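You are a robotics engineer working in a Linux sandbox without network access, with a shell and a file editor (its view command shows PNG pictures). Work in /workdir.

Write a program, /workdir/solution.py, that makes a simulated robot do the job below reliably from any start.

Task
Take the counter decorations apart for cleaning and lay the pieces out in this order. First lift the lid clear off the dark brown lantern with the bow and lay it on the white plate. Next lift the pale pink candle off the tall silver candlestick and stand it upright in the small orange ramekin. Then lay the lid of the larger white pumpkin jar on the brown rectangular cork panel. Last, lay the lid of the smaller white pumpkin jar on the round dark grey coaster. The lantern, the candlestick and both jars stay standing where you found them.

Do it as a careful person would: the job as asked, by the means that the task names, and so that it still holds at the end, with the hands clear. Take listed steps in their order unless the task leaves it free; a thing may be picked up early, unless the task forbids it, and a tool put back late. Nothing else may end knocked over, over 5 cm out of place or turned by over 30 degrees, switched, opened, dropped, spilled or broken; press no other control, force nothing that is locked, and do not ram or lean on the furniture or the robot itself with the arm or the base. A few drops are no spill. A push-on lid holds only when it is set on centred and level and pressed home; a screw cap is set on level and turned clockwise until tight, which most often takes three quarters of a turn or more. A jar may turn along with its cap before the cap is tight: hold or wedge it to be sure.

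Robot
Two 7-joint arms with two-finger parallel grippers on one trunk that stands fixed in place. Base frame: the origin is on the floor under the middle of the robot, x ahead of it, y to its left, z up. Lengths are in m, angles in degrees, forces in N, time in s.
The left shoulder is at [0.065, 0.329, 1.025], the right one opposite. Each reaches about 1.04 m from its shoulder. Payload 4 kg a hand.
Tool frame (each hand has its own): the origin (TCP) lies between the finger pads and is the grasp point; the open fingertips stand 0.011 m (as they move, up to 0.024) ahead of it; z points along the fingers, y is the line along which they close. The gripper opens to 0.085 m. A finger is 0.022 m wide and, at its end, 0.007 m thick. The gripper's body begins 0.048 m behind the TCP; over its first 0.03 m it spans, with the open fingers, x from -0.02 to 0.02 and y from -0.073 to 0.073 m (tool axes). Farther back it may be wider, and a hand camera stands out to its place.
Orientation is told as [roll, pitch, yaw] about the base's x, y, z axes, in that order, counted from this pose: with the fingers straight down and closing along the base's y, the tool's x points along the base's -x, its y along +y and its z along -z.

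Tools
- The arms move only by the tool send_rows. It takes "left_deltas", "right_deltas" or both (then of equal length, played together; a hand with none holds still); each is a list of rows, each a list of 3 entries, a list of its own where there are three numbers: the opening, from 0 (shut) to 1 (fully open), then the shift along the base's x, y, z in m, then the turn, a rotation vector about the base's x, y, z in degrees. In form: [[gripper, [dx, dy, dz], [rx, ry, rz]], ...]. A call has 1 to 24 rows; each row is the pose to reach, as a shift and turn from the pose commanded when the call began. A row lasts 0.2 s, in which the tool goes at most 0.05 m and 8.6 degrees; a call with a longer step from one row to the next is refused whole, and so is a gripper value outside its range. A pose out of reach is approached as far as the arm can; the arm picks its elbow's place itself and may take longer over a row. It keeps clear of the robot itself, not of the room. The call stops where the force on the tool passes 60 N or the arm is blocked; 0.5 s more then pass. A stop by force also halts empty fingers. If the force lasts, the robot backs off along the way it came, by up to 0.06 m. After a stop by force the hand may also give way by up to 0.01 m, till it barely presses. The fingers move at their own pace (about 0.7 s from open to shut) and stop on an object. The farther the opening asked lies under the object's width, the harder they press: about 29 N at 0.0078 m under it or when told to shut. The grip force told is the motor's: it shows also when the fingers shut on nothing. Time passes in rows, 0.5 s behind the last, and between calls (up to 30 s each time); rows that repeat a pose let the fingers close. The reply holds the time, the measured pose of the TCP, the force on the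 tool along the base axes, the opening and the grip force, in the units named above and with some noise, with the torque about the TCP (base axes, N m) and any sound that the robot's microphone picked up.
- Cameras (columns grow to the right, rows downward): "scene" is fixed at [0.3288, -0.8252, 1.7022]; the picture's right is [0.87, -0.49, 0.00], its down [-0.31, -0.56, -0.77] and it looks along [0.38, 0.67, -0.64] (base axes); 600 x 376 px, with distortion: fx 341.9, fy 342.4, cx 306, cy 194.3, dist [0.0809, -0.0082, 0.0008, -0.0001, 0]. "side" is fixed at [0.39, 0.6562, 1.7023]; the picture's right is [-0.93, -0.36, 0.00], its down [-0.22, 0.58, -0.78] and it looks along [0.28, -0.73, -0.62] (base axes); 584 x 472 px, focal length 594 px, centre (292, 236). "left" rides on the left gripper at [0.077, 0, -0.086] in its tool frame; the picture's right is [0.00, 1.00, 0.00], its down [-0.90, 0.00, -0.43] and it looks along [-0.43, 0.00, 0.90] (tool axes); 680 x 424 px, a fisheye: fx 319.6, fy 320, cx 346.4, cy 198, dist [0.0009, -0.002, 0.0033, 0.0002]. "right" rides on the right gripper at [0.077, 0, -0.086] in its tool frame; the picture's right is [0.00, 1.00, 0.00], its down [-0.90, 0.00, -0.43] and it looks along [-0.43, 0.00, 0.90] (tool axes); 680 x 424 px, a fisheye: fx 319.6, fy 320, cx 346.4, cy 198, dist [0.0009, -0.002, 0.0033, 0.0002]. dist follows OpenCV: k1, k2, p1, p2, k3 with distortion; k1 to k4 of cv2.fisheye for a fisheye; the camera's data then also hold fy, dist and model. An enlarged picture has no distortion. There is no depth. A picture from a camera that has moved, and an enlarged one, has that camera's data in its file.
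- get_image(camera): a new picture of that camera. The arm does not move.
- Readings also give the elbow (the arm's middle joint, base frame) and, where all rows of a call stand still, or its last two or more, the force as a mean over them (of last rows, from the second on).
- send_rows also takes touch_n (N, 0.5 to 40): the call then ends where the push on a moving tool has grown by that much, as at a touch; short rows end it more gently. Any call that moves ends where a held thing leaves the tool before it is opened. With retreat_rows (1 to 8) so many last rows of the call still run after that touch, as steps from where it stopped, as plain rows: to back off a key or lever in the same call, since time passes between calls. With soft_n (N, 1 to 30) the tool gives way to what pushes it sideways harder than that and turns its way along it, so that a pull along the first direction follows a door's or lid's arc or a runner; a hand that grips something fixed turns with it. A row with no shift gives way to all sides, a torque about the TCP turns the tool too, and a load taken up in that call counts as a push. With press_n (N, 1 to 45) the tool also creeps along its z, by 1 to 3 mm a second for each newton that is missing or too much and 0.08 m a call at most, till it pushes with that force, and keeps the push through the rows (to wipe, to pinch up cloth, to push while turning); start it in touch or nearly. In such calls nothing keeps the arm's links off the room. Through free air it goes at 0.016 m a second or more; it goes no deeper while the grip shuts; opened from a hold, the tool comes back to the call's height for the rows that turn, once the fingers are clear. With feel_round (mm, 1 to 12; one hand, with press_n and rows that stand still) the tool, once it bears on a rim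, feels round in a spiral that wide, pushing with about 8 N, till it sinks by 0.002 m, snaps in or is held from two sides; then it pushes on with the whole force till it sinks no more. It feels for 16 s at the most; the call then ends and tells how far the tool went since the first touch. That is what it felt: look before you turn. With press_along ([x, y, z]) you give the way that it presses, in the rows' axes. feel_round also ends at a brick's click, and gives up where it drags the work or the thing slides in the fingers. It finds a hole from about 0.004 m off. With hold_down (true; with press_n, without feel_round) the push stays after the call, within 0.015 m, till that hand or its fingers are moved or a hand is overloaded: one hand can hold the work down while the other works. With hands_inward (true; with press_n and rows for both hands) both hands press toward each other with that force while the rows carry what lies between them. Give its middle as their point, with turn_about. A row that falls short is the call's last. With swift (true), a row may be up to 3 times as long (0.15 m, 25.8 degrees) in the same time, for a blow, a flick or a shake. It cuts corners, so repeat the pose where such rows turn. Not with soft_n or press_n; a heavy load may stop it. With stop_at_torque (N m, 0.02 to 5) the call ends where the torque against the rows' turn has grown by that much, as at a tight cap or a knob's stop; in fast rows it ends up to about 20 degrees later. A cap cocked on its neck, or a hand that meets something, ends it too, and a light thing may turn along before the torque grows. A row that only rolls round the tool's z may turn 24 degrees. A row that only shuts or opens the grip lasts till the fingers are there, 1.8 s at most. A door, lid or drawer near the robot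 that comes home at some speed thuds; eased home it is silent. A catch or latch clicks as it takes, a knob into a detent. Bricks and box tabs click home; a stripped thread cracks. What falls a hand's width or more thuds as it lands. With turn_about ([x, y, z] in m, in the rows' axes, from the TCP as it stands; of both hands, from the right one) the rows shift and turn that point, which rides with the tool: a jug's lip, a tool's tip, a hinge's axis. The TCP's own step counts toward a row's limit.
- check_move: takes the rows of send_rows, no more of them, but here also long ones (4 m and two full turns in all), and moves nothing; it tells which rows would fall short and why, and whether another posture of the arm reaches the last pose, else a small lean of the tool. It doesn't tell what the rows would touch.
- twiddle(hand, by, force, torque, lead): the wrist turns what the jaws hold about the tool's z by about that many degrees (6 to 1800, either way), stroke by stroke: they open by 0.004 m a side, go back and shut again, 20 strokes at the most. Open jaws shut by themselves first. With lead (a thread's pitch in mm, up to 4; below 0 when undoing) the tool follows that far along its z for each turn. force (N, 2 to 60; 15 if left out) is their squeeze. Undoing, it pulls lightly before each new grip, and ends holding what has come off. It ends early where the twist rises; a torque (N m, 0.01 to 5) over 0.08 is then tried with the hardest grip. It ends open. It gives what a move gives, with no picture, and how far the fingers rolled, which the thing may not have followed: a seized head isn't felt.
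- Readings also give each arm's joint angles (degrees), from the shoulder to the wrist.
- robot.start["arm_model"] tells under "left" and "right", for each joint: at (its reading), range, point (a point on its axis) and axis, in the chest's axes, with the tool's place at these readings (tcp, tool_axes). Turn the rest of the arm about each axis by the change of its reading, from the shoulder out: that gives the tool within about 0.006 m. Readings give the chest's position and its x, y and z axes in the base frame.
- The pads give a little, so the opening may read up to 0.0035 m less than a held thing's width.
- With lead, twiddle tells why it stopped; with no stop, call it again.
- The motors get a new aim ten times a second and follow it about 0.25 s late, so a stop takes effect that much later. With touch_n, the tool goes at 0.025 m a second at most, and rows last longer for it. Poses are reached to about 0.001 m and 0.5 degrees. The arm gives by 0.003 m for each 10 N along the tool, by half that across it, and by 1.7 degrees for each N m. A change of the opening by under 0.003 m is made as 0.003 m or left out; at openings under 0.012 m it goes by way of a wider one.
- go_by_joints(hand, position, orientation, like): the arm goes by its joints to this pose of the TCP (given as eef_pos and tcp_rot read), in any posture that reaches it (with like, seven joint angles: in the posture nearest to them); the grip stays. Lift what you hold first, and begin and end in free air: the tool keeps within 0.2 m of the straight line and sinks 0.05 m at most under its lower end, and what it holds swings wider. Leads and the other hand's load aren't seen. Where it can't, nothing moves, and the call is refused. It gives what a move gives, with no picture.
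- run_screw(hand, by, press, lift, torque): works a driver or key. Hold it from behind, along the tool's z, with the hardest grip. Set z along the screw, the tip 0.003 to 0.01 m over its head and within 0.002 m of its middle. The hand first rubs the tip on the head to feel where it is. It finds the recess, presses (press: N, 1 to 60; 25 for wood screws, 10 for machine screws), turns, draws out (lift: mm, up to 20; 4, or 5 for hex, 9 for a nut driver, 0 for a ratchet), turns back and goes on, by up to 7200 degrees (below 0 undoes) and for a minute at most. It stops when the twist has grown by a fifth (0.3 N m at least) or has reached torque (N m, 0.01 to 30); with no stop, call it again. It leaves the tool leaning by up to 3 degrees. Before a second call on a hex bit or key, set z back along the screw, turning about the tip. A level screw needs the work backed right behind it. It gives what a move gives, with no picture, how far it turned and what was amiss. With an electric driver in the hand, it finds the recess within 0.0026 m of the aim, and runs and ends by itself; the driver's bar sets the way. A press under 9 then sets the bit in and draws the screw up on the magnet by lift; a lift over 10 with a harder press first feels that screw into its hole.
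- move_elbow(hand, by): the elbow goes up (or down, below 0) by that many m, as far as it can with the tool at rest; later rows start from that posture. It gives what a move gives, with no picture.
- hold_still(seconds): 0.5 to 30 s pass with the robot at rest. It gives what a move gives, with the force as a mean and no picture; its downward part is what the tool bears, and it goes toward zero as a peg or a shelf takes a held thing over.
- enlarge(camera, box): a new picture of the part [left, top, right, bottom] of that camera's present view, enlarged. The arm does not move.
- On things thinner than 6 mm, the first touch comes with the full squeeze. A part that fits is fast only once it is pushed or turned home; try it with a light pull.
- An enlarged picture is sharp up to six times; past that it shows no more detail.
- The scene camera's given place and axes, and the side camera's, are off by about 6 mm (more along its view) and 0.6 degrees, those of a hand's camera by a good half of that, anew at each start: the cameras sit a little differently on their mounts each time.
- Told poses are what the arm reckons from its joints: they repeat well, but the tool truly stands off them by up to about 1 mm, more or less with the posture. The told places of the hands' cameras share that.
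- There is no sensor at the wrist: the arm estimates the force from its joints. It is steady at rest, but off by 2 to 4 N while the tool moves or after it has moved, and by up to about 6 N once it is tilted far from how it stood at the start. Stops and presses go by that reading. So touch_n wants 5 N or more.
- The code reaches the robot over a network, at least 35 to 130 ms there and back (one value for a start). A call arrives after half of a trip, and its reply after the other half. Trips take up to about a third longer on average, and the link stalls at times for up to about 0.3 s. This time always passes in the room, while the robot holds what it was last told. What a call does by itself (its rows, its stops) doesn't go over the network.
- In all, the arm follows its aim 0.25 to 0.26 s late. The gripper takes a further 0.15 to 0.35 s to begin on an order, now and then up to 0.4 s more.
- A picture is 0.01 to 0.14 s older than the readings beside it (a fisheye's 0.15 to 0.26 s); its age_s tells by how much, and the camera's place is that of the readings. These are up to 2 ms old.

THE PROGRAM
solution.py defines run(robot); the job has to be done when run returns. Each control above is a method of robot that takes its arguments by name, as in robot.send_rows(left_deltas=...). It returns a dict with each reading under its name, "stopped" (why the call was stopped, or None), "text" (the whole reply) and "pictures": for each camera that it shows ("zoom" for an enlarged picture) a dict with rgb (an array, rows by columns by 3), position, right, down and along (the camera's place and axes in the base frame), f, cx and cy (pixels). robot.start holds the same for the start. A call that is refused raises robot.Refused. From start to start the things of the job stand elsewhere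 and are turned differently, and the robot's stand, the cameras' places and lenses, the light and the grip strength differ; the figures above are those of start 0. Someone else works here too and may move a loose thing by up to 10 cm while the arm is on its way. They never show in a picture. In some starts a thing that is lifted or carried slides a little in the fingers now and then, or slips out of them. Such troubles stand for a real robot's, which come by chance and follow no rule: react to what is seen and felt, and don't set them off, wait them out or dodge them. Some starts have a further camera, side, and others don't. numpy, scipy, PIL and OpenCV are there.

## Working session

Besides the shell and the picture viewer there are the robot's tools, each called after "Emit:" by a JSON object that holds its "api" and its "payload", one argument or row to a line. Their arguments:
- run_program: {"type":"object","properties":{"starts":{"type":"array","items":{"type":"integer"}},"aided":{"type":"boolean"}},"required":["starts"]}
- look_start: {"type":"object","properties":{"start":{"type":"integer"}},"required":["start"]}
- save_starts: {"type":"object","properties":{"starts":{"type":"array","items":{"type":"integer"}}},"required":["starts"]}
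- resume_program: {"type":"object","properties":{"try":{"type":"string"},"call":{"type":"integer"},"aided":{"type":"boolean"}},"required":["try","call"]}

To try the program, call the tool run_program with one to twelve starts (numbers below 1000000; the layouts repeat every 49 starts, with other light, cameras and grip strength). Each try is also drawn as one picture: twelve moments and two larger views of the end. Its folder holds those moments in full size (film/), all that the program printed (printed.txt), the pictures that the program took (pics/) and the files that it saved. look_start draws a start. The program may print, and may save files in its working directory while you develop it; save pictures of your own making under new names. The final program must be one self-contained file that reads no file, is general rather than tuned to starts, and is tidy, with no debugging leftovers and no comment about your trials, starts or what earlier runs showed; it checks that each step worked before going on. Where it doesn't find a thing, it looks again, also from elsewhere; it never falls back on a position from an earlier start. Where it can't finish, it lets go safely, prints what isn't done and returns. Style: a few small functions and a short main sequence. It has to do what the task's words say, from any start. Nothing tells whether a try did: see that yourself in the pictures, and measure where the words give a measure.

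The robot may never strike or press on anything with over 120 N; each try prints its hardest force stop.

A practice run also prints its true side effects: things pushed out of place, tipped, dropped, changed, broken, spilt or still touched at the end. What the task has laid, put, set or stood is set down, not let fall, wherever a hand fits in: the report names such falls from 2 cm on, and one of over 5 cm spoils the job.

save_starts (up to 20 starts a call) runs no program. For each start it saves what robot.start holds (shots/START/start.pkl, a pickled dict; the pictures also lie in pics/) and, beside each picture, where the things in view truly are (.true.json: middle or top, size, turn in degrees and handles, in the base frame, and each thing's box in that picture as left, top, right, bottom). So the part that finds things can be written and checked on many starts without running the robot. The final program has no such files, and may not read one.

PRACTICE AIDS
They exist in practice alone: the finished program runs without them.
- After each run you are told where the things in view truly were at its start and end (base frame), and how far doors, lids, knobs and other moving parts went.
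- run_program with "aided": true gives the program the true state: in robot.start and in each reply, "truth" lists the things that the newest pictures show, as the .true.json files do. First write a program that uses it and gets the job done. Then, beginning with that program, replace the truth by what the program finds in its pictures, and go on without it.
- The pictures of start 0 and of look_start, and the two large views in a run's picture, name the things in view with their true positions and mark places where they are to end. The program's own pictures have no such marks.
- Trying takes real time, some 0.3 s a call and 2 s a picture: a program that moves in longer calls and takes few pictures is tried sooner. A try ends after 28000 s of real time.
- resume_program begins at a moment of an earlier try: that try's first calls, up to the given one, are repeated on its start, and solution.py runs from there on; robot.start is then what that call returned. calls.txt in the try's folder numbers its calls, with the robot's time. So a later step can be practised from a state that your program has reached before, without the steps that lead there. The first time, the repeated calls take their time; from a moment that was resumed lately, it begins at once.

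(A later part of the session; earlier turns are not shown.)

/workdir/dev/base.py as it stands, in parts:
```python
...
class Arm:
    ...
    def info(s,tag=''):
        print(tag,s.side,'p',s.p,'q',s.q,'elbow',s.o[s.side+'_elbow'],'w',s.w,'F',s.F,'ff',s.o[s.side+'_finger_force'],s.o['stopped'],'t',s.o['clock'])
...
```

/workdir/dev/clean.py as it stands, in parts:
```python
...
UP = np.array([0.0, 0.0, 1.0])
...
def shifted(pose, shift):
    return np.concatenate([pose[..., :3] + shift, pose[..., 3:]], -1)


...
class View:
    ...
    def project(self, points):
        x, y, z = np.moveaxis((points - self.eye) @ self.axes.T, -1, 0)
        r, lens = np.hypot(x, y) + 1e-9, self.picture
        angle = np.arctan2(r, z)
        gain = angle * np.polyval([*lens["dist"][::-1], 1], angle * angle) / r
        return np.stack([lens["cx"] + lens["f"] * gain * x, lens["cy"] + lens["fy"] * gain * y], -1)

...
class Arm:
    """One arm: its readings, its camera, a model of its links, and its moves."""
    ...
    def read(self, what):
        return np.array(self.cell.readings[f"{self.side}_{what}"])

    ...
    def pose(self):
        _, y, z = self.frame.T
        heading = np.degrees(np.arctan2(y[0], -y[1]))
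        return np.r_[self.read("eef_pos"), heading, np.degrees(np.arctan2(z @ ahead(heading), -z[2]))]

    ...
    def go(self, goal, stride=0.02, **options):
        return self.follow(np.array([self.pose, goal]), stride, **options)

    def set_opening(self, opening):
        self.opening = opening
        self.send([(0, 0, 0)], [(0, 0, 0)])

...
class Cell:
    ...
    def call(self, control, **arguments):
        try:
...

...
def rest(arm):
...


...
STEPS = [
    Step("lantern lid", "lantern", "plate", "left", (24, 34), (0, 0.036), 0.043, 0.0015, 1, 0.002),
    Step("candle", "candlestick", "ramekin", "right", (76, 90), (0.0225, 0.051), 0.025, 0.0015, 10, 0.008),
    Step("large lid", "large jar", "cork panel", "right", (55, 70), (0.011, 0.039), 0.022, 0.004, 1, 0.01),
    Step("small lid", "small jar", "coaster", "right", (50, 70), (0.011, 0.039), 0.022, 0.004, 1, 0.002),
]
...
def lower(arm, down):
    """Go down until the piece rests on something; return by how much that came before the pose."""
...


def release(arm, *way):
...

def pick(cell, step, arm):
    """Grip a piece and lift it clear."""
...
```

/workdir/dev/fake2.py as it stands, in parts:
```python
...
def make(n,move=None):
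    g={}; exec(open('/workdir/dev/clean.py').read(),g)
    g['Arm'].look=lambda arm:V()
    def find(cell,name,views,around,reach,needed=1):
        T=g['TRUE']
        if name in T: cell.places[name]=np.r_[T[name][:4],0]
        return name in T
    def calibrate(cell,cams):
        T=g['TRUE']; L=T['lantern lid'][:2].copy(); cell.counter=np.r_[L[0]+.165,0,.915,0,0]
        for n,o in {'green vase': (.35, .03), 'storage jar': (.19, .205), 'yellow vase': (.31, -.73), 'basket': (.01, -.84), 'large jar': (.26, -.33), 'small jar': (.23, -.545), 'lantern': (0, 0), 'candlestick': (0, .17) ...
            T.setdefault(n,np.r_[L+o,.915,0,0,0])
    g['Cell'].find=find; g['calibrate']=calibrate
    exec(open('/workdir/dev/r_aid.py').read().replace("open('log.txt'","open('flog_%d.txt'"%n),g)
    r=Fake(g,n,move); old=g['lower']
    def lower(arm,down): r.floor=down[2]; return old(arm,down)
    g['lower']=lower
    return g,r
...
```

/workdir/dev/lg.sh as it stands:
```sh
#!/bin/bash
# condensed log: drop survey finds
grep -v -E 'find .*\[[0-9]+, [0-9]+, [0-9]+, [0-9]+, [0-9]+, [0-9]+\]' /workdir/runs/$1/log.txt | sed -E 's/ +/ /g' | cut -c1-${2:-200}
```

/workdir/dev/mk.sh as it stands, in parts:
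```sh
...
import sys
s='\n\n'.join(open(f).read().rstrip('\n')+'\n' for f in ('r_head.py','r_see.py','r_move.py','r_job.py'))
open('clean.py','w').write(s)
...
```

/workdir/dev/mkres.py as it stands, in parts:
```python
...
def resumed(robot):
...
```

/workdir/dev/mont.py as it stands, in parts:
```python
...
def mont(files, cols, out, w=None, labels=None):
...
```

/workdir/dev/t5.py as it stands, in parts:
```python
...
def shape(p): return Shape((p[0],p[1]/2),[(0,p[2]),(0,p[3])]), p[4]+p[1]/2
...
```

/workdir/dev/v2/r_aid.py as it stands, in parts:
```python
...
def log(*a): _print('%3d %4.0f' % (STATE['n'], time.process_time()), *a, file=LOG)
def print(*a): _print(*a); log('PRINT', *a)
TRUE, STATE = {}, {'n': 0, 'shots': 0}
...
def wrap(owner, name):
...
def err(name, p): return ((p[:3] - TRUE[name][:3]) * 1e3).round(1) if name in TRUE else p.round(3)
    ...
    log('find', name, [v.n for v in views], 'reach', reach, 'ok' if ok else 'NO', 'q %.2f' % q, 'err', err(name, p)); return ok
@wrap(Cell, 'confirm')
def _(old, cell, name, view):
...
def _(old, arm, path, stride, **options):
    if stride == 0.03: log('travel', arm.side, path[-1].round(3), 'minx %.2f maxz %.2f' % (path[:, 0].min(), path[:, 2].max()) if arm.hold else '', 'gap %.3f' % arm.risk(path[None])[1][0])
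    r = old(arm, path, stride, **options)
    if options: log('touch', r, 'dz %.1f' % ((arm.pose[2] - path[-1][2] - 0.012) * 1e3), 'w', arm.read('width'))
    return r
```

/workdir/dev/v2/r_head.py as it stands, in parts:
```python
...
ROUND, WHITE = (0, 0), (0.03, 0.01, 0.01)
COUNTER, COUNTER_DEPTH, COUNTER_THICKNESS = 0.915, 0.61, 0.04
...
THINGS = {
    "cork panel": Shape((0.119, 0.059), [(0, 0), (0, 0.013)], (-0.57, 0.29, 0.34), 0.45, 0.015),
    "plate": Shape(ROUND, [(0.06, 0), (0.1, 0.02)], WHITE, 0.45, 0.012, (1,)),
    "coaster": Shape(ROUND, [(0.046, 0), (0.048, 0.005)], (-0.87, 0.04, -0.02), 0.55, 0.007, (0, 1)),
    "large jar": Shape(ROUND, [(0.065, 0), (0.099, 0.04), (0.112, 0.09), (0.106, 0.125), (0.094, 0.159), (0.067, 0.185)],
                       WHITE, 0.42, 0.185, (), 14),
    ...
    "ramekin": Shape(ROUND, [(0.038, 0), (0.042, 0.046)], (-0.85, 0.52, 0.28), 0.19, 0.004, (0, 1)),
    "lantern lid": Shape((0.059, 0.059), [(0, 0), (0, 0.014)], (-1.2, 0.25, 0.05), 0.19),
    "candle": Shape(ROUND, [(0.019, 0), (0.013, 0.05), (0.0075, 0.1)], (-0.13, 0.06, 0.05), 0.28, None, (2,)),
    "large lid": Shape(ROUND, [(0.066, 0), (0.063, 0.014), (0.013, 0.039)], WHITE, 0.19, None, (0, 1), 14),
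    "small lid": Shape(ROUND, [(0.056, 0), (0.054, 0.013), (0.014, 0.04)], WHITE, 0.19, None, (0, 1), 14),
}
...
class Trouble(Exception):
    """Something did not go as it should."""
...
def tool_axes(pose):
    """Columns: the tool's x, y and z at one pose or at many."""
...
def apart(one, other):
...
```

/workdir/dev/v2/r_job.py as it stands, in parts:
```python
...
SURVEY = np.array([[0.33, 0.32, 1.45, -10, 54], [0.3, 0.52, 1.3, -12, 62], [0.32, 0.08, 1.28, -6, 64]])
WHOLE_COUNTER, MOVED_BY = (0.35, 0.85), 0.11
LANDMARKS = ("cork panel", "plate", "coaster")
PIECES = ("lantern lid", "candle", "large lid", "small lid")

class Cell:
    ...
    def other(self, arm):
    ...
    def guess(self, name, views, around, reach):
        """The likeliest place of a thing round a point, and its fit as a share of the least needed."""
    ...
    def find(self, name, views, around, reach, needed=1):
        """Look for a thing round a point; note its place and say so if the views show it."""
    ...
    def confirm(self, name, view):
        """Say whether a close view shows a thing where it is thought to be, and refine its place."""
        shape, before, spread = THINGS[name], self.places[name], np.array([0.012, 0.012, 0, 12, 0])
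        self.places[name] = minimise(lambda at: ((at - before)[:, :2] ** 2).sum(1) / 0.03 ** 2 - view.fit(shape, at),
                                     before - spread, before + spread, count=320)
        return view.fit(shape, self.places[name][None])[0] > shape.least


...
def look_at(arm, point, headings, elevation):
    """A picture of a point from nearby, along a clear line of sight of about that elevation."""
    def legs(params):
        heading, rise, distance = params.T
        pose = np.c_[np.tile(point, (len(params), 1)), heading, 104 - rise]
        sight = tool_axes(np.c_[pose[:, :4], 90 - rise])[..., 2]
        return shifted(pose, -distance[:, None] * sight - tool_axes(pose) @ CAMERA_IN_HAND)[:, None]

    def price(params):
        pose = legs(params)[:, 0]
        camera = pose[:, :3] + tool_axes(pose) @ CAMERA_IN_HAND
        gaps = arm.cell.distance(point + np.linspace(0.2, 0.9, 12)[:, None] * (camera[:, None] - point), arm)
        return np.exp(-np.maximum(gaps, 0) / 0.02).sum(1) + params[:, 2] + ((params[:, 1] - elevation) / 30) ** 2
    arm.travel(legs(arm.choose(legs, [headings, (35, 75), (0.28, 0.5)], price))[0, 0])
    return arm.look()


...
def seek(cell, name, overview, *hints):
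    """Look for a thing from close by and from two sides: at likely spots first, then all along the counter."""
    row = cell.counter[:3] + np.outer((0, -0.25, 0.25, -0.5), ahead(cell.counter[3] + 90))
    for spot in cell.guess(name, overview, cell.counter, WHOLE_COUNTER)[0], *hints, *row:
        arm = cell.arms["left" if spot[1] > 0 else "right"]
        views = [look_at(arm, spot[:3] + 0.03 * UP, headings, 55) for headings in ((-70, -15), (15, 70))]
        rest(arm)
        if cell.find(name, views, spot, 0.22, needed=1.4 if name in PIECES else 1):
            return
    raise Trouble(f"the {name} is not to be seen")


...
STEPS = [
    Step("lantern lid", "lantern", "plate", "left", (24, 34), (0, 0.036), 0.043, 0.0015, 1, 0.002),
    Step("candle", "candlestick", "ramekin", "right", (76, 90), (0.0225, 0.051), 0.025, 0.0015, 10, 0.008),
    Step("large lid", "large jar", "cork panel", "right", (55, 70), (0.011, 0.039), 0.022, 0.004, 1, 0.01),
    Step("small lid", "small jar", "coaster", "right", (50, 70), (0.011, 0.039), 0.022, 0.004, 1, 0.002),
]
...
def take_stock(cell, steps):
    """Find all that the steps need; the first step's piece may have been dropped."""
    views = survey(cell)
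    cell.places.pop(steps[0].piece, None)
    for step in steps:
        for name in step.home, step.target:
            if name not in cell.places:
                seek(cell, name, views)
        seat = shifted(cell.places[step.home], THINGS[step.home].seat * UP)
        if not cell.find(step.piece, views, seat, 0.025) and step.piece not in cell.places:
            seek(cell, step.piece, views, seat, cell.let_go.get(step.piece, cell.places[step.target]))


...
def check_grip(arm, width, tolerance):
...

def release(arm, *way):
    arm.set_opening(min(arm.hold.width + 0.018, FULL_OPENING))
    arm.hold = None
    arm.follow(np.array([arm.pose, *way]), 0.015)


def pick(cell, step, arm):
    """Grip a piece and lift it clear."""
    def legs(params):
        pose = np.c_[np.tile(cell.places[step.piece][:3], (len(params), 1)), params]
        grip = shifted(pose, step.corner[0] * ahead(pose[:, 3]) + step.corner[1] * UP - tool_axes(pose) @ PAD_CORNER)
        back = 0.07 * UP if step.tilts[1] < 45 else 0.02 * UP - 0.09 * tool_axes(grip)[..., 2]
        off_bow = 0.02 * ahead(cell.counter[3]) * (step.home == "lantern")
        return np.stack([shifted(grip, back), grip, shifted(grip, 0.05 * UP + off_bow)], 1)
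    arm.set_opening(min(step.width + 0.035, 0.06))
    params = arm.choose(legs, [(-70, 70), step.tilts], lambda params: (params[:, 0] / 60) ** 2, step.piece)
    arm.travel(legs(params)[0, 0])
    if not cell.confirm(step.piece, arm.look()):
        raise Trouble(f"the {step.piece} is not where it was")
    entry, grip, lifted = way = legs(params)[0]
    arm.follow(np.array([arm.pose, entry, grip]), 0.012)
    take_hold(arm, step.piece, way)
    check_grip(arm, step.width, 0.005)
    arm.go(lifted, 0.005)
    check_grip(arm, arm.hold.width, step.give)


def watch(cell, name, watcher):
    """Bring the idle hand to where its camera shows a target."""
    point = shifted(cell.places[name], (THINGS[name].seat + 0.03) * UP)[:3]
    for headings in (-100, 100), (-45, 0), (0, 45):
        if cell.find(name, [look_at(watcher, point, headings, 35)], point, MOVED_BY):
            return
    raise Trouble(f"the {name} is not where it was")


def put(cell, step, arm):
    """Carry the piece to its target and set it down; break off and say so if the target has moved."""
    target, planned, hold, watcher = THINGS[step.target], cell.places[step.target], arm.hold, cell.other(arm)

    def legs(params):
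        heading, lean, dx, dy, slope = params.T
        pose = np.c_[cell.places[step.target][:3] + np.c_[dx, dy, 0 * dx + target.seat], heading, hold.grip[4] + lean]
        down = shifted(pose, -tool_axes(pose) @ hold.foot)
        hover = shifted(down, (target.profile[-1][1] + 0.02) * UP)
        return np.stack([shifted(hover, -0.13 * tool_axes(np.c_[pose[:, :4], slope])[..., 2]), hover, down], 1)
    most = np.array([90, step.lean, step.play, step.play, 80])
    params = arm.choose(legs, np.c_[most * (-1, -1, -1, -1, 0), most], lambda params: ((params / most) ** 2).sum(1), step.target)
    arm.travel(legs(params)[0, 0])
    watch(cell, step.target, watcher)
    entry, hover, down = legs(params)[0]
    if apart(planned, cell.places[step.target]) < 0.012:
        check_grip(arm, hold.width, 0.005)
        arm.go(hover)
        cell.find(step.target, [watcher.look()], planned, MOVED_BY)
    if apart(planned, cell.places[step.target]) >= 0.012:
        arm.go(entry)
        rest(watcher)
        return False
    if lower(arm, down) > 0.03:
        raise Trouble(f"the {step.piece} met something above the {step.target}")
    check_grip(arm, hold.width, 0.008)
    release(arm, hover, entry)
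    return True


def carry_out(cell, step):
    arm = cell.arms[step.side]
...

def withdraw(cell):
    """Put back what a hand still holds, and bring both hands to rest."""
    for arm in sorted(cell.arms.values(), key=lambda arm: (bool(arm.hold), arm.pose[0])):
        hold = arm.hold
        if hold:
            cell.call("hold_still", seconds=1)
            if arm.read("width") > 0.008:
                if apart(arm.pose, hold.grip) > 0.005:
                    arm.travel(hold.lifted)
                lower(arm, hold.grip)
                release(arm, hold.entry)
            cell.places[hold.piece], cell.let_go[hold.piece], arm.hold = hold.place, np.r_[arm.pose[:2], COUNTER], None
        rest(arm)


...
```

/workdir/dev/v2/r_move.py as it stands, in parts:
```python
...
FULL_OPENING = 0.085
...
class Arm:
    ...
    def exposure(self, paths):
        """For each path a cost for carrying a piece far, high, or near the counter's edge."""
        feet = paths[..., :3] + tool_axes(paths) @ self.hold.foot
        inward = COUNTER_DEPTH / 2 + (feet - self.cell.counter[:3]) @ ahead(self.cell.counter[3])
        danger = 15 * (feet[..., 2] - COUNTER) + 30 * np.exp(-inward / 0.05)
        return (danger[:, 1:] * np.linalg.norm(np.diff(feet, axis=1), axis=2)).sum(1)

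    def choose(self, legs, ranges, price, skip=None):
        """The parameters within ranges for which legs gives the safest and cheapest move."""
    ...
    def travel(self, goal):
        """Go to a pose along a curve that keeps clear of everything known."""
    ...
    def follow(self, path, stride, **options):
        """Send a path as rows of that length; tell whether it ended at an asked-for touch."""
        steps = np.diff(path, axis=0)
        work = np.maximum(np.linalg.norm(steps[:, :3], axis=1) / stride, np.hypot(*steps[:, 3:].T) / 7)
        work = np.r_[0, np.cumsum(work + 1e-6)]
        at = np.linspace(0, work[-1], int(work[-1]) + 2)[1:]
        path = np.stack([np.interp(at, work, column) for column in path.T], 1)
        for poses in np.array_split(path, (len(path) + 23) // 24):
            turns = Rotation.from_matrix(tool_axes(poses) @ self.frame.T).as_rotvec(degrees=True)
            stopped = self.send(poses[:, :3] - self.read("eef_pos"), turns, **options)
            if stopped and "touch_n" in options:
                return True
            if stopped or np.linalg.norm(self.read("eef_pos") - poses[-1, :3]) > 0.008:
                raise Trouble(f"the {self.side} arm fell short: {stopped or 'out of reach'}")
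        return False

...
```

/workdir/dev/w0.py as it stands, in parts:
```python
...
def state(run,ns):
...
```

View /workdir/dev/m1.png

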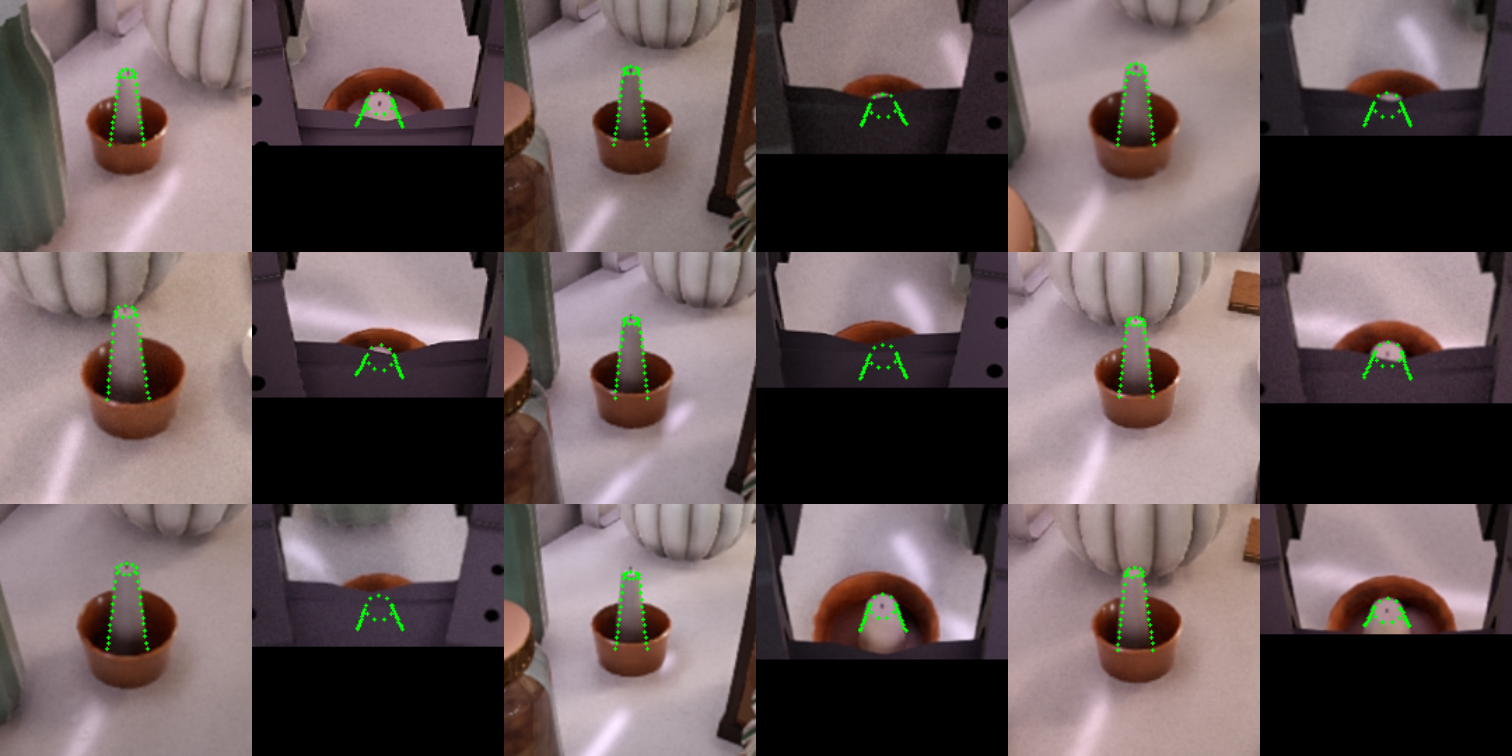

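```bash
cd /workdir/dev && cat > w10.py <<'E'
exec(open('w0.py').read())
ims=[]
def crop(v,p,half,z):
    c=v.project(p[None,None])[0,0]; x,y=int(np.clip(c[0],0,679)),int(np.clip(c[1],0,423))
    im=cv2.copyMakeBorder(v.picture['rgb'][:,:,::-1],half,half,half,half,0)[y:y+2*half,x:x+2*half]; return cv2.resize(im,(z,z),interpolation=cv2.INTER_CUBIC)
for n,name,h in ((7,'lantern lid',130),(9,'lantern lid',70),(10,'lantern lid',70),(11,'lantern lid',70),(17,'large lid',110),(19,'large lid',70),(20,'large lid',70),(22,'small lid',110)):
    cell,V,T,S=state('029_start25',[n]); ims.append(crop(V[0],T[name][:3]+.03*UP,h,380))
mont(ims,4,'m1.png')
E
python3 w10.py
```

```text
(no output)
```

View /workdir/dev/m1.png

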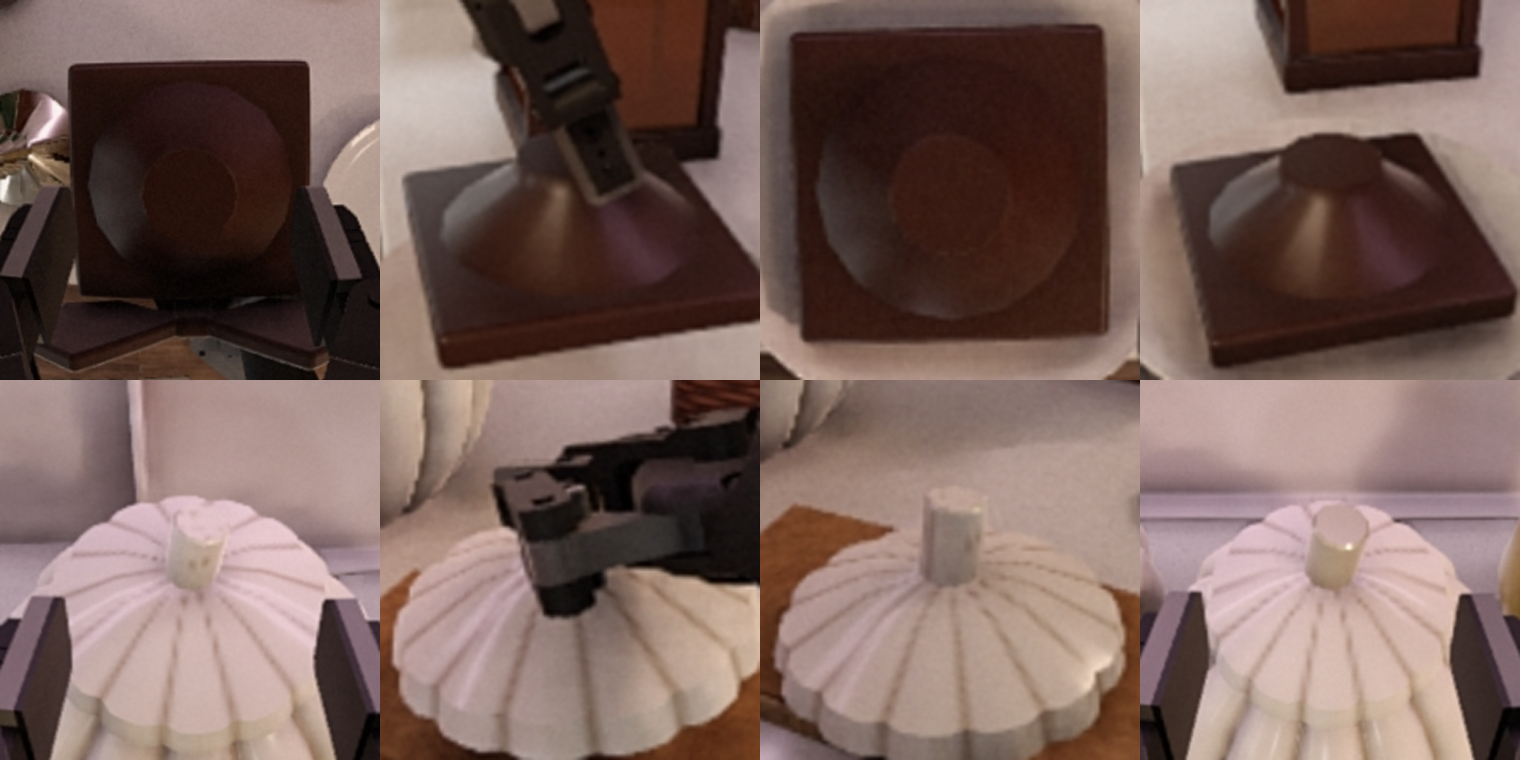

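```bash
cd /workdir/dev && sed -n '24,30p' /workdir/runs/029_start25/calls.txt && ./lg.sh 029_start25 | head -4 && cat > x_c.py <<'E'
def trial(cell, step):
    arm = cell.arms[step.side]; n = step.piece
    cell.call('get_image', camera=arm.side)
    cell.places[n] = np.r_[TRUE[n][:3], cell.places.get(n, np.zeros(5))[3], 0]
    grip_check = globals()['check_grip']; globals()['check_grip'] = lambda *a: None
    th = globals()['take_hold']; info = {}
    def th2(arm, piece, way):
        th(arm, piece, way); info['up'] = (arm.pose[2] - way[1][2]) * 1e3; info['f'] = arm.read('wrist_force').round(0)
    globals()['take_hold'] = th2
    try:
        pick(cell, step, arm)
        h = arm.hold
        arm.go(shifted(h.lifted, (0, 0.02, 0)), 0.02); arm.go(h.lifted, 0.02)
        cell.call('get_image', camera=arm.side)
        top = np.r_[TRUE[n][:2], TRUE[n][5] + (0.0225 if 'lantern' in n else 0.0305)]
        rel = (top - arm.read('eef_pos')) @ arm.frame; down = -UP @ arm.frame
        over = min((-0.011 - rel[0]) / down[0], (0.023 - rel[2]) / down[2])
        print(f"{n} tilt {h.grip[4]:.0f} corner {step.corner} pushed up {info['up']:.1f} f {info['f']} w {h.width} -> {arm.read('width')} piece tilt {TRUE[n][4]} top {rel.round(4)} overlap {over*1e3:.1f}")
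    except Trouble as t: print(n, step.tilts, step.corner, t)
    finally: globals()['check_grip'] = grip_check; globals()['take_hold'] = th
    h = arm.hold
    if h:
        if arm.read('width') > 0.008: lower(arm, h.grip); release(arm, h.entry)
        else: arm.set_opening(0.08); arm.hold = None; arm.go(h.entry)
        cell.places[n] = h.place
def run(robot):
    cell = resumed(robot)
    for z in (0.039, 0.036, 0.033, 0.030, 0.026, 0.022):
        s = STEPS[0]._replace(corner=(0, z)); so = Arm.set_opening
        Arm.set_opening = lambda a, o: so(a, 0.085 if o == 0.06 else o)
        trial(cell, s); Arm.set_opening = so
    rest(cell.arms['left'])
    for k in (2, 3):
        for tilt, corner in ((68, (0.011, 0.039)), (80, (0.011, 0.039)), (80, (0.008, 0.036)), (88, (0.011, 0.038)), (88, (0.011, 0.035))):
            trial(cell, STEPS[k]._replace(tilts=(tilt - 1, tilt + 1), corner=corner))
E
python3 mkres.py 029_start25 7 x_c.py
```

```text
24 48.2 s send_rows
25 78.5 s send_rows
26 82.4 s send_rows
27 83.5 s hold_still
28 83.7 s get_image
29 85.6 s send_rows
30 87.5 s send_rows
 25 30 choose left lantern lid [-0.826 24. ] gap 0.030
 25 30 travel left [ 0.62 0.202 1.263 -0.826 24. ] gap 0.048
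 28 30 confirm lantern lid 7 ok q 0.53 err [0.8 0.5 0. ]
 31 30 HOLD lantern lid [-0.0174 0.001 0.0349] tilt 0.0 w 0.0431 0.0431 tcp [ 0.6417 0.201 1.2429 -0.8 24. ]
```

Emit:
{"api": "resume_program", "payload": {
  "try": "029_start25",
  "call": 25,
  "aided": true
}}

```text
start 25: the program ran to its end; ended at 484 s after 235 calls; force stops 0; side effects: none; picture: runs/032_start25/film.png
truly, at the start (base frame, m): lantern lid middle [0.62, 0.2, 1.154], turned -90.0 degrees; side plate middle [0.552, -0.02, 0.925], turned -176.0 degrees; mauve cone candle middle [0.62, 0.37, 1.265], turned -90.0 degrees; orange ramekin middle [0.826, 0.069, 0.938], turned 119.0 degrees; large pumpkin jar lid middle [0.88, -0.13, 1.131], turned -90.0 degrees; blistered cork panel middle [0.62, -0.21, 0.922], turned 0.0 degrees; small pumpkin jar lid middle [0.85, -0.345, 1.111], turned -90.0 degrees; slate coaster middle [0.549, -0.378, 0.918], turned -177.0 degrees; silver candlestick middle [0.62, 0.37, 1.065], turned -90.0 degrees; brown candle lantern middle [0.612, 0.2, 1.057], turned -90.0 degrees; sewing basket lid middle [0.629, -0.64, 1.094], turned to -0.0 degrees (shut 0.0, open 100.0); home catalogue middle [0.618, 0.643, 0.991], turned -96.0 degrees; home catalogue middle [0.619, 0.624, 0.952], turned -86.0 degrees; home catalogue middle [0.63, 0.633, 0.979], turned -90.0 degrees; home catalogue middle [0.632, 0.626, 0.967], turned -89.0 degrees; wicker sewing basket middle [0.63, -0.64, 0.997], turned -90.0 degrees
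truly, at the end (base frame, m): lantern lid middle [0.667, 0.2, 1.154], turned -90.0 degrees; side plate middle [0.552, -0.02, 0.925], turned -176.0 degrees; mauve cone candle middle [0.62, 0.37, 1.265], turned -90.0 degrees; orange ramekin middle [0.826, 0.069, 0.938], turned 119.0 degrees; large pumpkin jar lid middle [0.883, -0.12, 1.131], turned -83.0 degrees; blistered cork panel middle [0.62, -0.21, 0.922], turned 0.0 degrees; small pumpkin jar lid middle [0.852, -0.342, 1.111], turned -86.0 degrees; slate coaster middle [0.549, -0.378, 0.918], turned -177.0 degrees; small pumpkin jar middle [0.85, -0.345, 0.998], turned -90.0 degrees; large pumpkin jar middle [0.88, -0.13, 1.007], turned -90.0 degrees; yellow vase middle [0.93, -0.53, 1.025], turned -90.0 degrees; white serving tray middle [1.051, -0.36, 1.05], turned -90.0 degrees; sewing basket lid middle [0.629, -0.64, 1.094], turned to -0.0 degrees (shut 0.0, open 100.0); baking cabinet top drawer middle [0.721, -0.322, 0.773], slid to 0.0 (shut 0.0, open 0.42); wicker sewing basket middle [0.63, -0.64, 0.997], turned -90.0 degrees; silver candlestick middle [0.62, 0.37, 1.065], turned -90.0 degrees
truly, parts that move: sewing basket lid turns from 0 (shut) to 100 (open) degrees: -0 at the start, -0 to -0 on the way, -0 at the end; baking cabinet top drawer slides from 0 (shut) to 420 (open) mm: 0 at the start, 0 to 0 on the way, 0 at the end
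lantern lid tilt 24 corner (0, 0.039) pushed up 0.0 f [ 1. -1. -1.] w 0.0417 -> 0.0417 piece tilt 0.0 top [-0.0089  0.0015  0.0166] overlap 5.1
lantern lid tilt 24 corner (0, 0.036) pushed up 0.2 f [ 0. -1. -2.] w 0.0431 -> 0.0431 piece tilt 0.0 top [-0.0082  0.0006  0.0147] overlap 6.7
lantern lid tilt 24 corner (0, 0.033) pushed up 3.3 f [-2. -1.  2.] w 0.0428 -> 0.0428 piece tilt 0.0 top [-0.0068  0.001   0.0138] overlap 10.0
lantern lid tilt 24 corner (0, 0.03) pushed up 6.3 f [-1.  0.  6.] w 0.0428 -> 0.0428 piece tilt 0.0 top [-0.0071  0.002   0.0156] overlap 8.2
lantern lid (24, 34) (0, 0.026) the left arm fell short: out of reach
lantern lid (24, 34) (0, 0.022) the left arm fell short: out of reach
large lid tilt 69 corner (0.011, 0.039) pushed up 1.3 f [1. 3. 2.] w 0.0235 -> 0.0221 piece tilt 7.0 top [0.0071 0.0001 0.0117] overlap 19.4
large lid tilt 79 corner (0.011, 0.039) pushed up 2.9 f [2. 0. 4.] w 0.0232 -> 0.0221 piece tilt 7.0 top [ 0.0092 -0.0007  0.017 ] overlap 20.5
large lid tilt 79 corner (0.008, 0.036) pushed up 5.4 f [0. 0. 3.] w 0.0213 -> 0.0213 piece tilt 8.0 top [ 0.0152 -0.0002  0.0191] overlap 20.3
large lid tilt 87 corner (0.011, 0.038) pushed up 4.9 f [-1.  1.  3.] w 0.0216 -> 0.0213 piece tilt 6.0 top [0.0116 0.0001 0.0193] overlap 22.7
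large lid tilt 87 corner (0.011, 0.035) pushed up 4.1 f [1. 2. 4.] w 0.0216 -> 0.0216 piece tilt 6.0 top [ 0.0159 -0.0001  0.0205] overlap 26.9
small lid tilt 67 corner (0.011, 0.039) pushed up 2.2 f [1. 3. 1.] w 0.0235 -> 0.0221 piece tilt 6.0 top [ 0.0054 -0.0004  0.0109] overlap 17.7
small lid tilt 79 corner (0.011, 0.039) pushed up 3.3 f [1. 2. 2.] w 0.0232 -> 0.0221 piece tilt 6.0 top [0.0091 0.0002 0.0161] overlap 20.4
small lid tilt 79 corner (0.008, 0.036) pushed up 4.9 f [1. 2. 4.] w 0.0213 -> 0.0213 piece tilt 8.0 top [ 0.0149 -0.0002  0.019 ] overlap 20.8
small lid tilt 87 corner (0.011, 0.038) pushed up 4.5 f [1. 1. 1.] w 0.0213 -> 0.0213 piece tilt 7.0 top [ 0.0124 -0.0003  0.0192] overlap 23.4
small lid tilt 87 corner (0.011, 0.035) pushed up 4.6 f [0. 3. 4.] w 0.0213 -> 0.0213 piece tilt 7.0 top [ 0.0152 -0.      0.0194] overlap 26.2
```

```bash
cd /workdir/dev && ./lg.sh 032_start25 170 | grep -E 'large lid' | cut -c1-170 | head -40
```

```text
 88 6 choose right large lid [-2.933 69. ] gap 0.033
 91 7 confirm large lid 7 ok q 0.41 err [-7.1 1. 0. ]
 93 7 MOVED send_rows large lid [ 0.88 -0.13 1.1 -90. 0. 1.131] -> [ 0.881 -0.127 1.1 -90. 1. 1.132] L [ 0.3004 0.3302 1.3005 -0.0271 59.8002] R [ 0.867 -0.1282 1.1588 -2
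 94 7 HOLD large lid [-0.0209 0.0002 0.0229] tilt 7.0 w 0.0221 0.0235 tcp [ 0.8662 -0.1289 1.2057 -2.9397 68.9027]
 97 7 PRINT large lid tilt 69 corner (0.011, 0.039) pushed up 1.3 f [1. 3. 2.] w 0.0235 -> 0.0221 piece tilt 7.0 top [0.0071 0.0001 0.0117] overlap 19.4
100 7 HOLD large lid [-0.0278 -0.0011 0.0247] tilt 0.0 w 0.042 0.0235 tcp [ 0.8669 -0.1283 1.1658 -2.9535 69.0016]
103 7 choose right large lid [-4.982 79. ] gap 0.021
106 7 confirm large lid 8 ok q 0.37 err [-8.1 1.9 0. ]
108 7 MOVED send_rows large lid [ 0.88 -0.128 1.1 -89. 0. 1.131] -> [ 0.881 -0.125 1.1 -87. 2. 1.133] L [ 0.3004 0.3302 1.3004 -0.0271 59.8002] R [ 0.8625 -0.1249 1.1571 
109 7 HOLD large lid [-0.0206 -0.0005 0.0218] tilt 7.0 w 0.0221 0.0232 tcp [ 0.8627 -0.1259 1.2015 -4.6497 78.7118]
112 7 PRINT large lid tilt 79 corner (0.011, 0.039) pushed up 2.9 f [2. 0. 4.] w 0.0232 -> 0.0221 piece tilt 7.0 top [ 0.0092 -0.0007 0.017 ] overlap 20.5
115 7 HOLD large lid [-0.0263 -0.002 0.0228] tilt 0.0 w 0.0409 0.0232 tcp [ 0.8625 -0.1256 1.1612 -4.9165 79.0014]
118 8 choose right large lid [-4.231 79. ] gap 0.020
121 8 confirm large lid 9 ok q 0.36 err [-8.5 1.5 0. ]
123 8 MOVED send_rows large lid [ 0.88 -0.125 1.1 -85. 0. 1.131] -> [ 0.881 -0.122 1.098 -81. 7. 1.137] L [ 0.3003 0.3302 1.3005 -0.027 59.9002] R [ 0.8593 -0.1206 1.1566
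124 8 HOLD large lid [-0.0151 0.0007 0.0247] tilt 9.0 w 0.0213 0.0213 tcp [ 0.8598 -0.1245 1.1955 -4.2199 78.9316]
127 8 PRINT large lid tilt 79 corner (0.008, 0.036) pushed up 5.4 f [0. 0. 3.] w 0.0213 -> 0.0213 piece tilt 8.0 top [ 0.0152 -0.0002 0.0191] overlap 20.3
130 8 HOLD large lid [-0.0221 -0.0007 0.0266] tilt 0.0 w 0.0395 0.0213 tcp [ 0.86 -0.1233 1.1577 -4.1289 79.1043]
133 9 choose right large lid [-14.654 87. ] gap 0.006
136 9 confirm large lid 10 ok q 0.28 err [-8.7 1. 0. ]
138 9 MOVED send_rows large lid [ 0.882 -0.124 1.1 -80. 0. 1.131] -> [ 0.88 -0.123 1.097 -82. 5. 1.136] L [ 0.3003 0.3302 1.3005 -0.027 59.9002] R [ 0.861 -0.1187 1.1551 
139 9 HOLD large lid [-0.018 0.0001 0.0212] tilt 7.0 w 0.0213 0.0216 tcp [ 0.8635 -0.1216 1.1951 -14.5801 86.8846]
142 9 PRINT large lid tilt 87 corner (0.011, 0.038) pushed up 4.9 f [-1. 1. 3.] w 0.0216 -> 0.0213 piece tilt 6.0 top [0.0116 0.0001 0.0193] overlap 22.7
145 9 HOLD large lid [-0.0242 -0.0015 0.0207] tilt 0.0 w 0.0395 0.0216 tcp [ 0.8627 -0.1206 1.1561 -14.4011 87.3004]
148 10 choose right large lid [-18.67 87. ] gap 0.004
151 10 confirm large lid 11 ok q 0.28 err [-8.5 4.5 0. ]
153 10 MOVED send_rows large lid [ 0.882 -0.124 1.1 -82. 0. 1.131] -> [ 0.883 -0.121 1.097 -82. 6. 1.136] L [ 0.3003 0.3302 1.3005 -0.027 59.9002] R [ 0.8624 -0.1146 1.15
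154 10 HOLD large lid [-0.0148 0.0004 0.0222] tilt 7.0 w 0.0216 0.0216 tcp [ 0.863 -0.1175 1.193 -18.9814 86.7663]
157 10 PRINT large lid tilt 87 corner (0.011, 0.035) pushed up 4.1 f [1. 2. 4.] w 0.0216 -> 0.0216 piece tilt 6.0 top [ 0.0159 -0.0001 0.0205] overlap 26.9
160 10 HOLD large lid [-0.0197 -0.0016 0.022 ] tilt 0.0 w 0.0395 0.0216 tcp [ 0.8626 -0.1148 1.1518 -19.0078 87.0148]
```

```bash
cd /workdir/dev && python3 - <<'P'
def sub(f,a,b):
    s=open(f).read(); assert s.count(a)==1,(f,a,s.count(a)); open(f,'w').write(s.replace(a,b))
sub('r_head.py','(-1.2, 0.25, 0.05), 0.19)','(-1.2, 0.25, 0.05), 0.29)')
sub('r_head.py','(-0.13, 0.06, 0.05), 0.28,','(-0.13, 0.06, 0.05), 0.43,')
sub('r_head.py','(0.013, 0.039)], WHITE, 0.19','(0.013, 0.039)], WHITE, 0.28')
sub('r_head.py','(0.014, 0.04)], WHITE, 0.19','(0.014, 0.04)], WHITE, 0.28')
sub('r_move.py','danger = 15 * (feet[..., 2] - COUNTER) + 30 *','danger = 60 * (feet[..., 2] - COUNTER) + 30 *')
sub('r_move.py','poses[-1, :3]) > 0.008','poses[-1, :3]) > 0.012')
sub('r_job.py','WHOLE_COUNTER, MOVED_BY = (0.35, 0.85), 0.11\n','WHOLE_COUNTER, MOVED_BY = (0.35, 0.85), 0.11\nEXPECTED = 0.6  # the share of the least fit that will do just where a thing is expected\n')
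sub('r_job.py','[None])[0] > shape.least','[None])[0] > EXPECTED * shape.least')
sub('r_job.py','spot, 0.22, needed=1.4 if name in PIECES else 1)','spot, 0.22)')
sub('r_job.py','seat, 0.025) and','seat, 0.025, EXPECTED) and')
sub('r_job.py','(24, 34), (0, 0.036)','(24, 34), (0.001, 0.034)')
sub('r_job.py','(55, 70), (0.011, 0.039)','(78, 84), (0.011, 0.036)')
sub('r_job.py','(50, 70), (0.011, 0.039)','(78, 84), (0.011, 0.036)')
s=open('r_job.py').read()
a=s.index('def release('); b=s.index('def pick(')
s=s[:a]+'''def release(arm, clear):
    """Open the fingers, note where the piece now stands, and go to a pose clear of it."""
    hold, arm.hold = arm.hold, None
    arm.cell.places[hold.piece] = np.r_[arm.pose[:3] + arm.frame @ hold.foot, hold.place[3] + arm.pose[3] - hold.grip[3], 0]
    arm.set_opening(min(hold.width + 0.018, FULL_OPENING))
    arm.go(clear, 0.015)


'''+s[b:]
a=s.index('def watch('); b=s.index('def withdraw(')
s=s[:a]+'''def watch(cell, name, watcher):
    """See with the idle hand's camera whether a thing is in its place; if it is nearby instead, note that."""
    place = cell.places[name]
    for headings in (-100, 100), (-45, 0), (0, 45):
        views = [look_at(watcher, place[:3] + 0.03 * UP, headings, 28)]
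        if cell.find(name, views, place, MOVED_BY) or cell.guess(name, views, place, 0)[1] > EXPECTED:
            return apart(place, cell.places[name]) < 0.012
    raise Trouble(f"the {name} is not where it should be")


def put(cell, step, arm):
    """Carry the piece to its target and set it down; break off and say so if the target has moved."""
    target, hold, watcher = THINGS[step.target], arm.hold, cell.other(arm)

    def legs(params):
        heading, lean, dx, dy = params.T
        pose = np.c_[cell.places[step.target][:3] + np.c_[dx, dy, 0 * dx + target.seat], heading, hold.grip[4] + lean]
        down = shifted(pose, -tool_axes(pose) @ hold.foot)
        return np.stack([shifted(down, max(0.036, target.profile[-1][1] + 0.02) * UP), down], 1)
    most = np.array([90, step.lean, step.play, step.play])
    params = arm.choose(legs, np.c_[-most, most], lambda params: ((params / most) ** 2).sum(1), step.target)
    arm.travel(legs(params)[0, 0])
    if not watch(cell, step.target, watcher):
        rest(watcher)
        return False
    hover, down = legs(params)[0]
    arm.go(hover)
    check_grip(arm, hold.width, 0.008)
    if lower(arm, down) > 0.03:
        raise Trouble(f"the {step.piece} met something above the {step.target}")
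    check_grip(arm, hold.width, 0.008)
    release(arm, shifted(hover, 0.015 * UP))
    return True


def carry_out(cell, step):
    arm = cell.arms[step.side]
    pick(cell, step, arm)
    if not any(put(cell, step, arm) for _ in range(3)):
        raise Trouble(f"the {step.target} does not stay in its place")
    watch(cell, step.piece, cell.other(arm))
    if apart(cell.places[step.piece], cell.places[step.target]) > 0.025:
        raise Trouble(f"the {step.piece} is off the {step.target}")


'''+s[b:]
open('r_job.py','w').write(s)
sub('r_job.py','''            cell.places[hold.piece], cell.let_go[hold.piece], arm.hold = hold.place, np.r_[arm.pose[:2], COUNTER], None
''','''            else:
                cell.places[hold.piece], cell.let_go[hold.piece], arm.hold = hold.place, np.r_[arm.pose[:2], COUNTER], None
''')
sub('r_job.py','[headings, (35, 75), (0.28, 0.5)]','[headings, (25, 75), (0.28, 0.5)]')
sub('r_aid.py',"""@wrap(Cell, 'confirm')""","""@wrap(Cell, 'guess')
def _(old, cell, name, views, around, reach):
    p, share = old(cell, name, views, around, reach)
    if not np.any(reach): log('guess', name, [v.n for v in views], 'share %.2f' % share, 'err', err(name, p))
    return p, share
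@wrap(Cell, 'confirm')""")
sub('r_aid.py',"""    r = old(arm, path, stride, **options)
""","""    if stride == 0.03 and arm.hold:
        feet = path[:, :3] + tool_axes(path) @ arm.hold.foot
        log('   carry', ' '.join('%.0f/%.0f' % (apart(f, feet[-1]) * 100, (f[2] - COUNTER) * 100) for f in feet[::2]))
    r = old(arm, path, stride, **options)
""")
P
./mk.sh r_aid.py && (python3 fake2.py 0 2 14 16 & python3 fake2.py 3 13 21 22; wait); grep -h -A1 minx flog_{0,2,21,22}.txt | grep -v '^--' | sed -E 's/ +/ /g'
```

```text
== start 0 27s [0.012, 0.014, 0.015, 0.015, 0.02]
== start 3 28s [0.011, 0.015, 0.017, 0.018, 0.019]
== start 13 25s [0.012, 0.013, 0.013, 0.015, 0.016]
== start 2 27s [0.01, 0.015, 0.017, 0.019, 0.019]
== start 14 25s [0.011, 0.015, 0.017, 0.02, 0.02]
== start 21 30s [0.01, 0.011, 0.014, 0.017, 0.018]
== start 16 28s [0.012, 0.015, 0.017, 0.02, 0.02]
== start 22 29s [0.01, 0.015, 0.016, 0.016, 0.017]
 17 3 travel left [ 0.65 -0.07 1.026 0. 27.526] minx 0.59 maxz 1.24 gap 0.014
 17 3 carry 22/27 13/23 5/19 1/16 5/13 8/10 9/8 6/6 0/5
 34 8 travel right [ 0.884 0.189 1.051 59.134 79.199] minx 0.67 maxz 1.33 gap 0.032
 34 8 carry 25/35 23/34 20/33 17/31 13/28 9/25 5/22 3/18 1/15 1/11 0/7
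 53 13 travel right [ 0.653 -0.278 1.018 -36.987 78.02 ] minx 0.65 maxz 1.21 gap 0.025
 53 13 carry 29/24 24/24 19/24 15/22 11/20 8/17 6/14 4/11 2/8 1/6
 70 22 travel right [ 0.575 -0.486 1.01 23.501 77.993] minx 0.57 maxz 1.18 gap 0.029
 70 22 carry 33/21 29/22 26/22 23/21 21/20 18/18 15/16 13/14 10/12 6/9 2/6
 17 29 travel left [ 0.651 0.03 1.026 0. 25.686] minx 0.65 maxz 1.24 gap 0.017
 17 29 carry 22/27 17/25 12/24 9/21 6/19 4/16 2/13 1/10 0/7
 35 34 travel right [ 0.828 0.228 1.047 71.143 84.566] minx 0.67 maxz 1.33 gap 0.019
 35 34 carry 25/35 21/34 17/33 14/31 10/29 7/27 4/24 2/21 1/17 1/12 0/7
 54 40 travel right [ 0.662 -0.157 1.018 -22.02 77.98 ] minx 0.66 maxz 1.21 gap 0.026
 54 40 carry 27/24 22/24 18/24 13/22 9/20 6/17 3/13 1/10 0/7 0/5
 71 48 travel right [ 0.708 -0.337 1.01 -14.72 77.977] minx 0.70 maxz 1.18 gap 0.034
 71 48 carry 19/21 13/21 9/21 5/20 3/18 1/15 1/12 0/7
 17 55 travel left [ 0.602 -0.02 1.026 0. 24. ] minx 0.60 maxz 1.24 gap 0.017
 17 55 carry 22/27 16/25 11/23 7/21 4/18 2/15 0/12 0/9 0/5
 34 61 travel right [ 0.946 0.058 1.052 -1.211 78.49 ] minx 0.62 maxz 1.33 gap 0.018
 34 61 carry 45/35 36/31 29/27 24/24 20/21 16/19 14/17 12/15 9/13 7/11 4/9 0/7
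 53 70 travel right [ 0.612 -0.206 1.018 -28.436 77.934] minx 0.61 maxz 1.21 gap 0.027
 53 70 carry 27/23 26/24 23/24 20/24 17/23 13/22 9/20 6/16 3/11 0/5
 70 78 travel right [ 0.563 -0.344 1.01 47.27 77.991] minx 0.56 maxz 1.18 gap 0.014
 70 78 carry 28/21 25/21 21/21 18/21 15/20 12/18 9/16 7/14 4/10 2/7
 17 85 travel left [ 0.559 -0.056 1.026 0. 24. ] minx 0.56 maxz 1.24 gap 0.017
 17 85 carry 22/27 19/26 15/25 12/23 10/21 7/18 5/15 3/11 0/5
 34 90 travel right [ 0.963 0.005 1.052 -2.432 74.393] minx 0.62 maxz 1.33 gap 0.016
 34 90 carry 46/35 39/31 33/28 28/25 24/23 21/22 19/20 16/19 14/17 11/15 7/12 3/9
 53 98 travel right [ 0.612 -0.255 1.018 -32.609 77.983] minx 0.61 maxz 1.20 gap 0.029
 53 98 carry 27/23 25/23 23/24 20/23 17/23 13/22 9/20 6/16 3/12 0/5
 70 106 travel right [ 0.67 -0.397 1.01 21.079 77.929] minx 0.65 maxz 1.18 gap 0.016
 70 106 carry 17/21 14/22 11/21 6/20 2/18 1/15 2/11 0/4
```

```bash
cd /workdir/dev && sed -i 's/danger = 60 \*/danger = 25 */' r_move.py && ./mk.sh r_aid.py && (python3 fake2.py $(seq 0 2 35) > fa.txt 2>&1 & python3 fake2.py $(seq 1 2 35) > fb.txt 2>&1; wait); cat fa.txt fb.txt
```

```text
== start 0 27s [0.012, 0.015, 0.015, 0.017, 0.02]
== start 2 26s [0.01, 0.015, 0.017, 0.019, 0.019]
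== start 4 23s [0.011, 0.015, 0.017, 0.018, 0.019]
== start 6 28s [0.012, 0.015, 0.017, 0.02, 0.02]
== start 8 27s [0.009, 0.014, 0.014, 0.014, 0.015]
== start 10 23s [0.012, 0.015, 0.017, 0.02, 0.02]
== start 12 24s [0.011, 0.014, 0.014, 0.015, 0.017]
== start 14 23s [0.011, 0.015, 0.017, 0.02, 0.02]
== start 16 26s [0.012, 0.015, 0.017, 0.02, 0.02]
== start 18 25s [0.012, 0.015, 0.016, 0.016, 0.016]
== start 20 27s [0.0, 0.011, 0.016, 0.017, 0.017]
== start 22 27s [0.01, 0.015, 0.016, 0.016, 0.017]
== start 24 26s [0.011, 0.012, 0.012, 0.012, 0.015]
== start 26 25s [0.008, 0.011, 0.012, 0.017, 0.02]
== start 28 27s [0.011, 0.015, 0.017, 0.018, 0.018]
== start 30 25s [0.012, 0.015, 0.017, 0.02, 0.02]
== start 32 25s [0.012, 0.015, 0.017, 0.02, 0.02]
== start 34 25s [0.012, 0.015, 0.017, 0.02, 0.02]
== start 1 29s [0.012, 0.015, 0.017, 0.019, 0.019]
== start 3 28s [0.011, 0.015, 0.017, 0.018, 0.019]
== start 5 25s [0.012, 0.015, 0.016, 0.016, 0.016]
== start 7 26s [0.01, 0.015, 0.017, 0.017, 0.017]
== start 9 27s [0.009, 0.015, 0.017, 0.017, 0.017]
== start 11 25s [0.011, 0.015, 0.016, 0.016, 0.016]
== start 13 23s [0.012, 0.013, 0.013, 0.015, 0.017]
== start 15 25s [0.012, 0.015, 0.017, 0.02, 0.02]
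== start 17 25s [0.011, 0.015, 0.017, 0.017, 0.017]
== start 19 23s [0.012, 0.015, 0.017, 0.019, 0.02]
== start 21 28s [0.01, 0.011, 0.014, 0.017, 0.018]
== start 23 24s [0.012, 0.015, 0.017, 0.018, 0.018]
== start 25 25s [0.01, 0.012, 0.015, 0.017, 0.018]
== start 27 26s [0.011, 0.015, 0.015, 0.015, 0.015]
== start 29 25s [0.012, 0.015, 0.017, 0.02, 0.02]
== start 31 24s [0.011, 0.015, 0.017, 0.017, 0.018]
== start 33 27s [0.01, 0.011, 0.017, 0.02, 0.02]
== start 35 24s [0.01, 0.011, 0.015, 0.017, 0.019]
```

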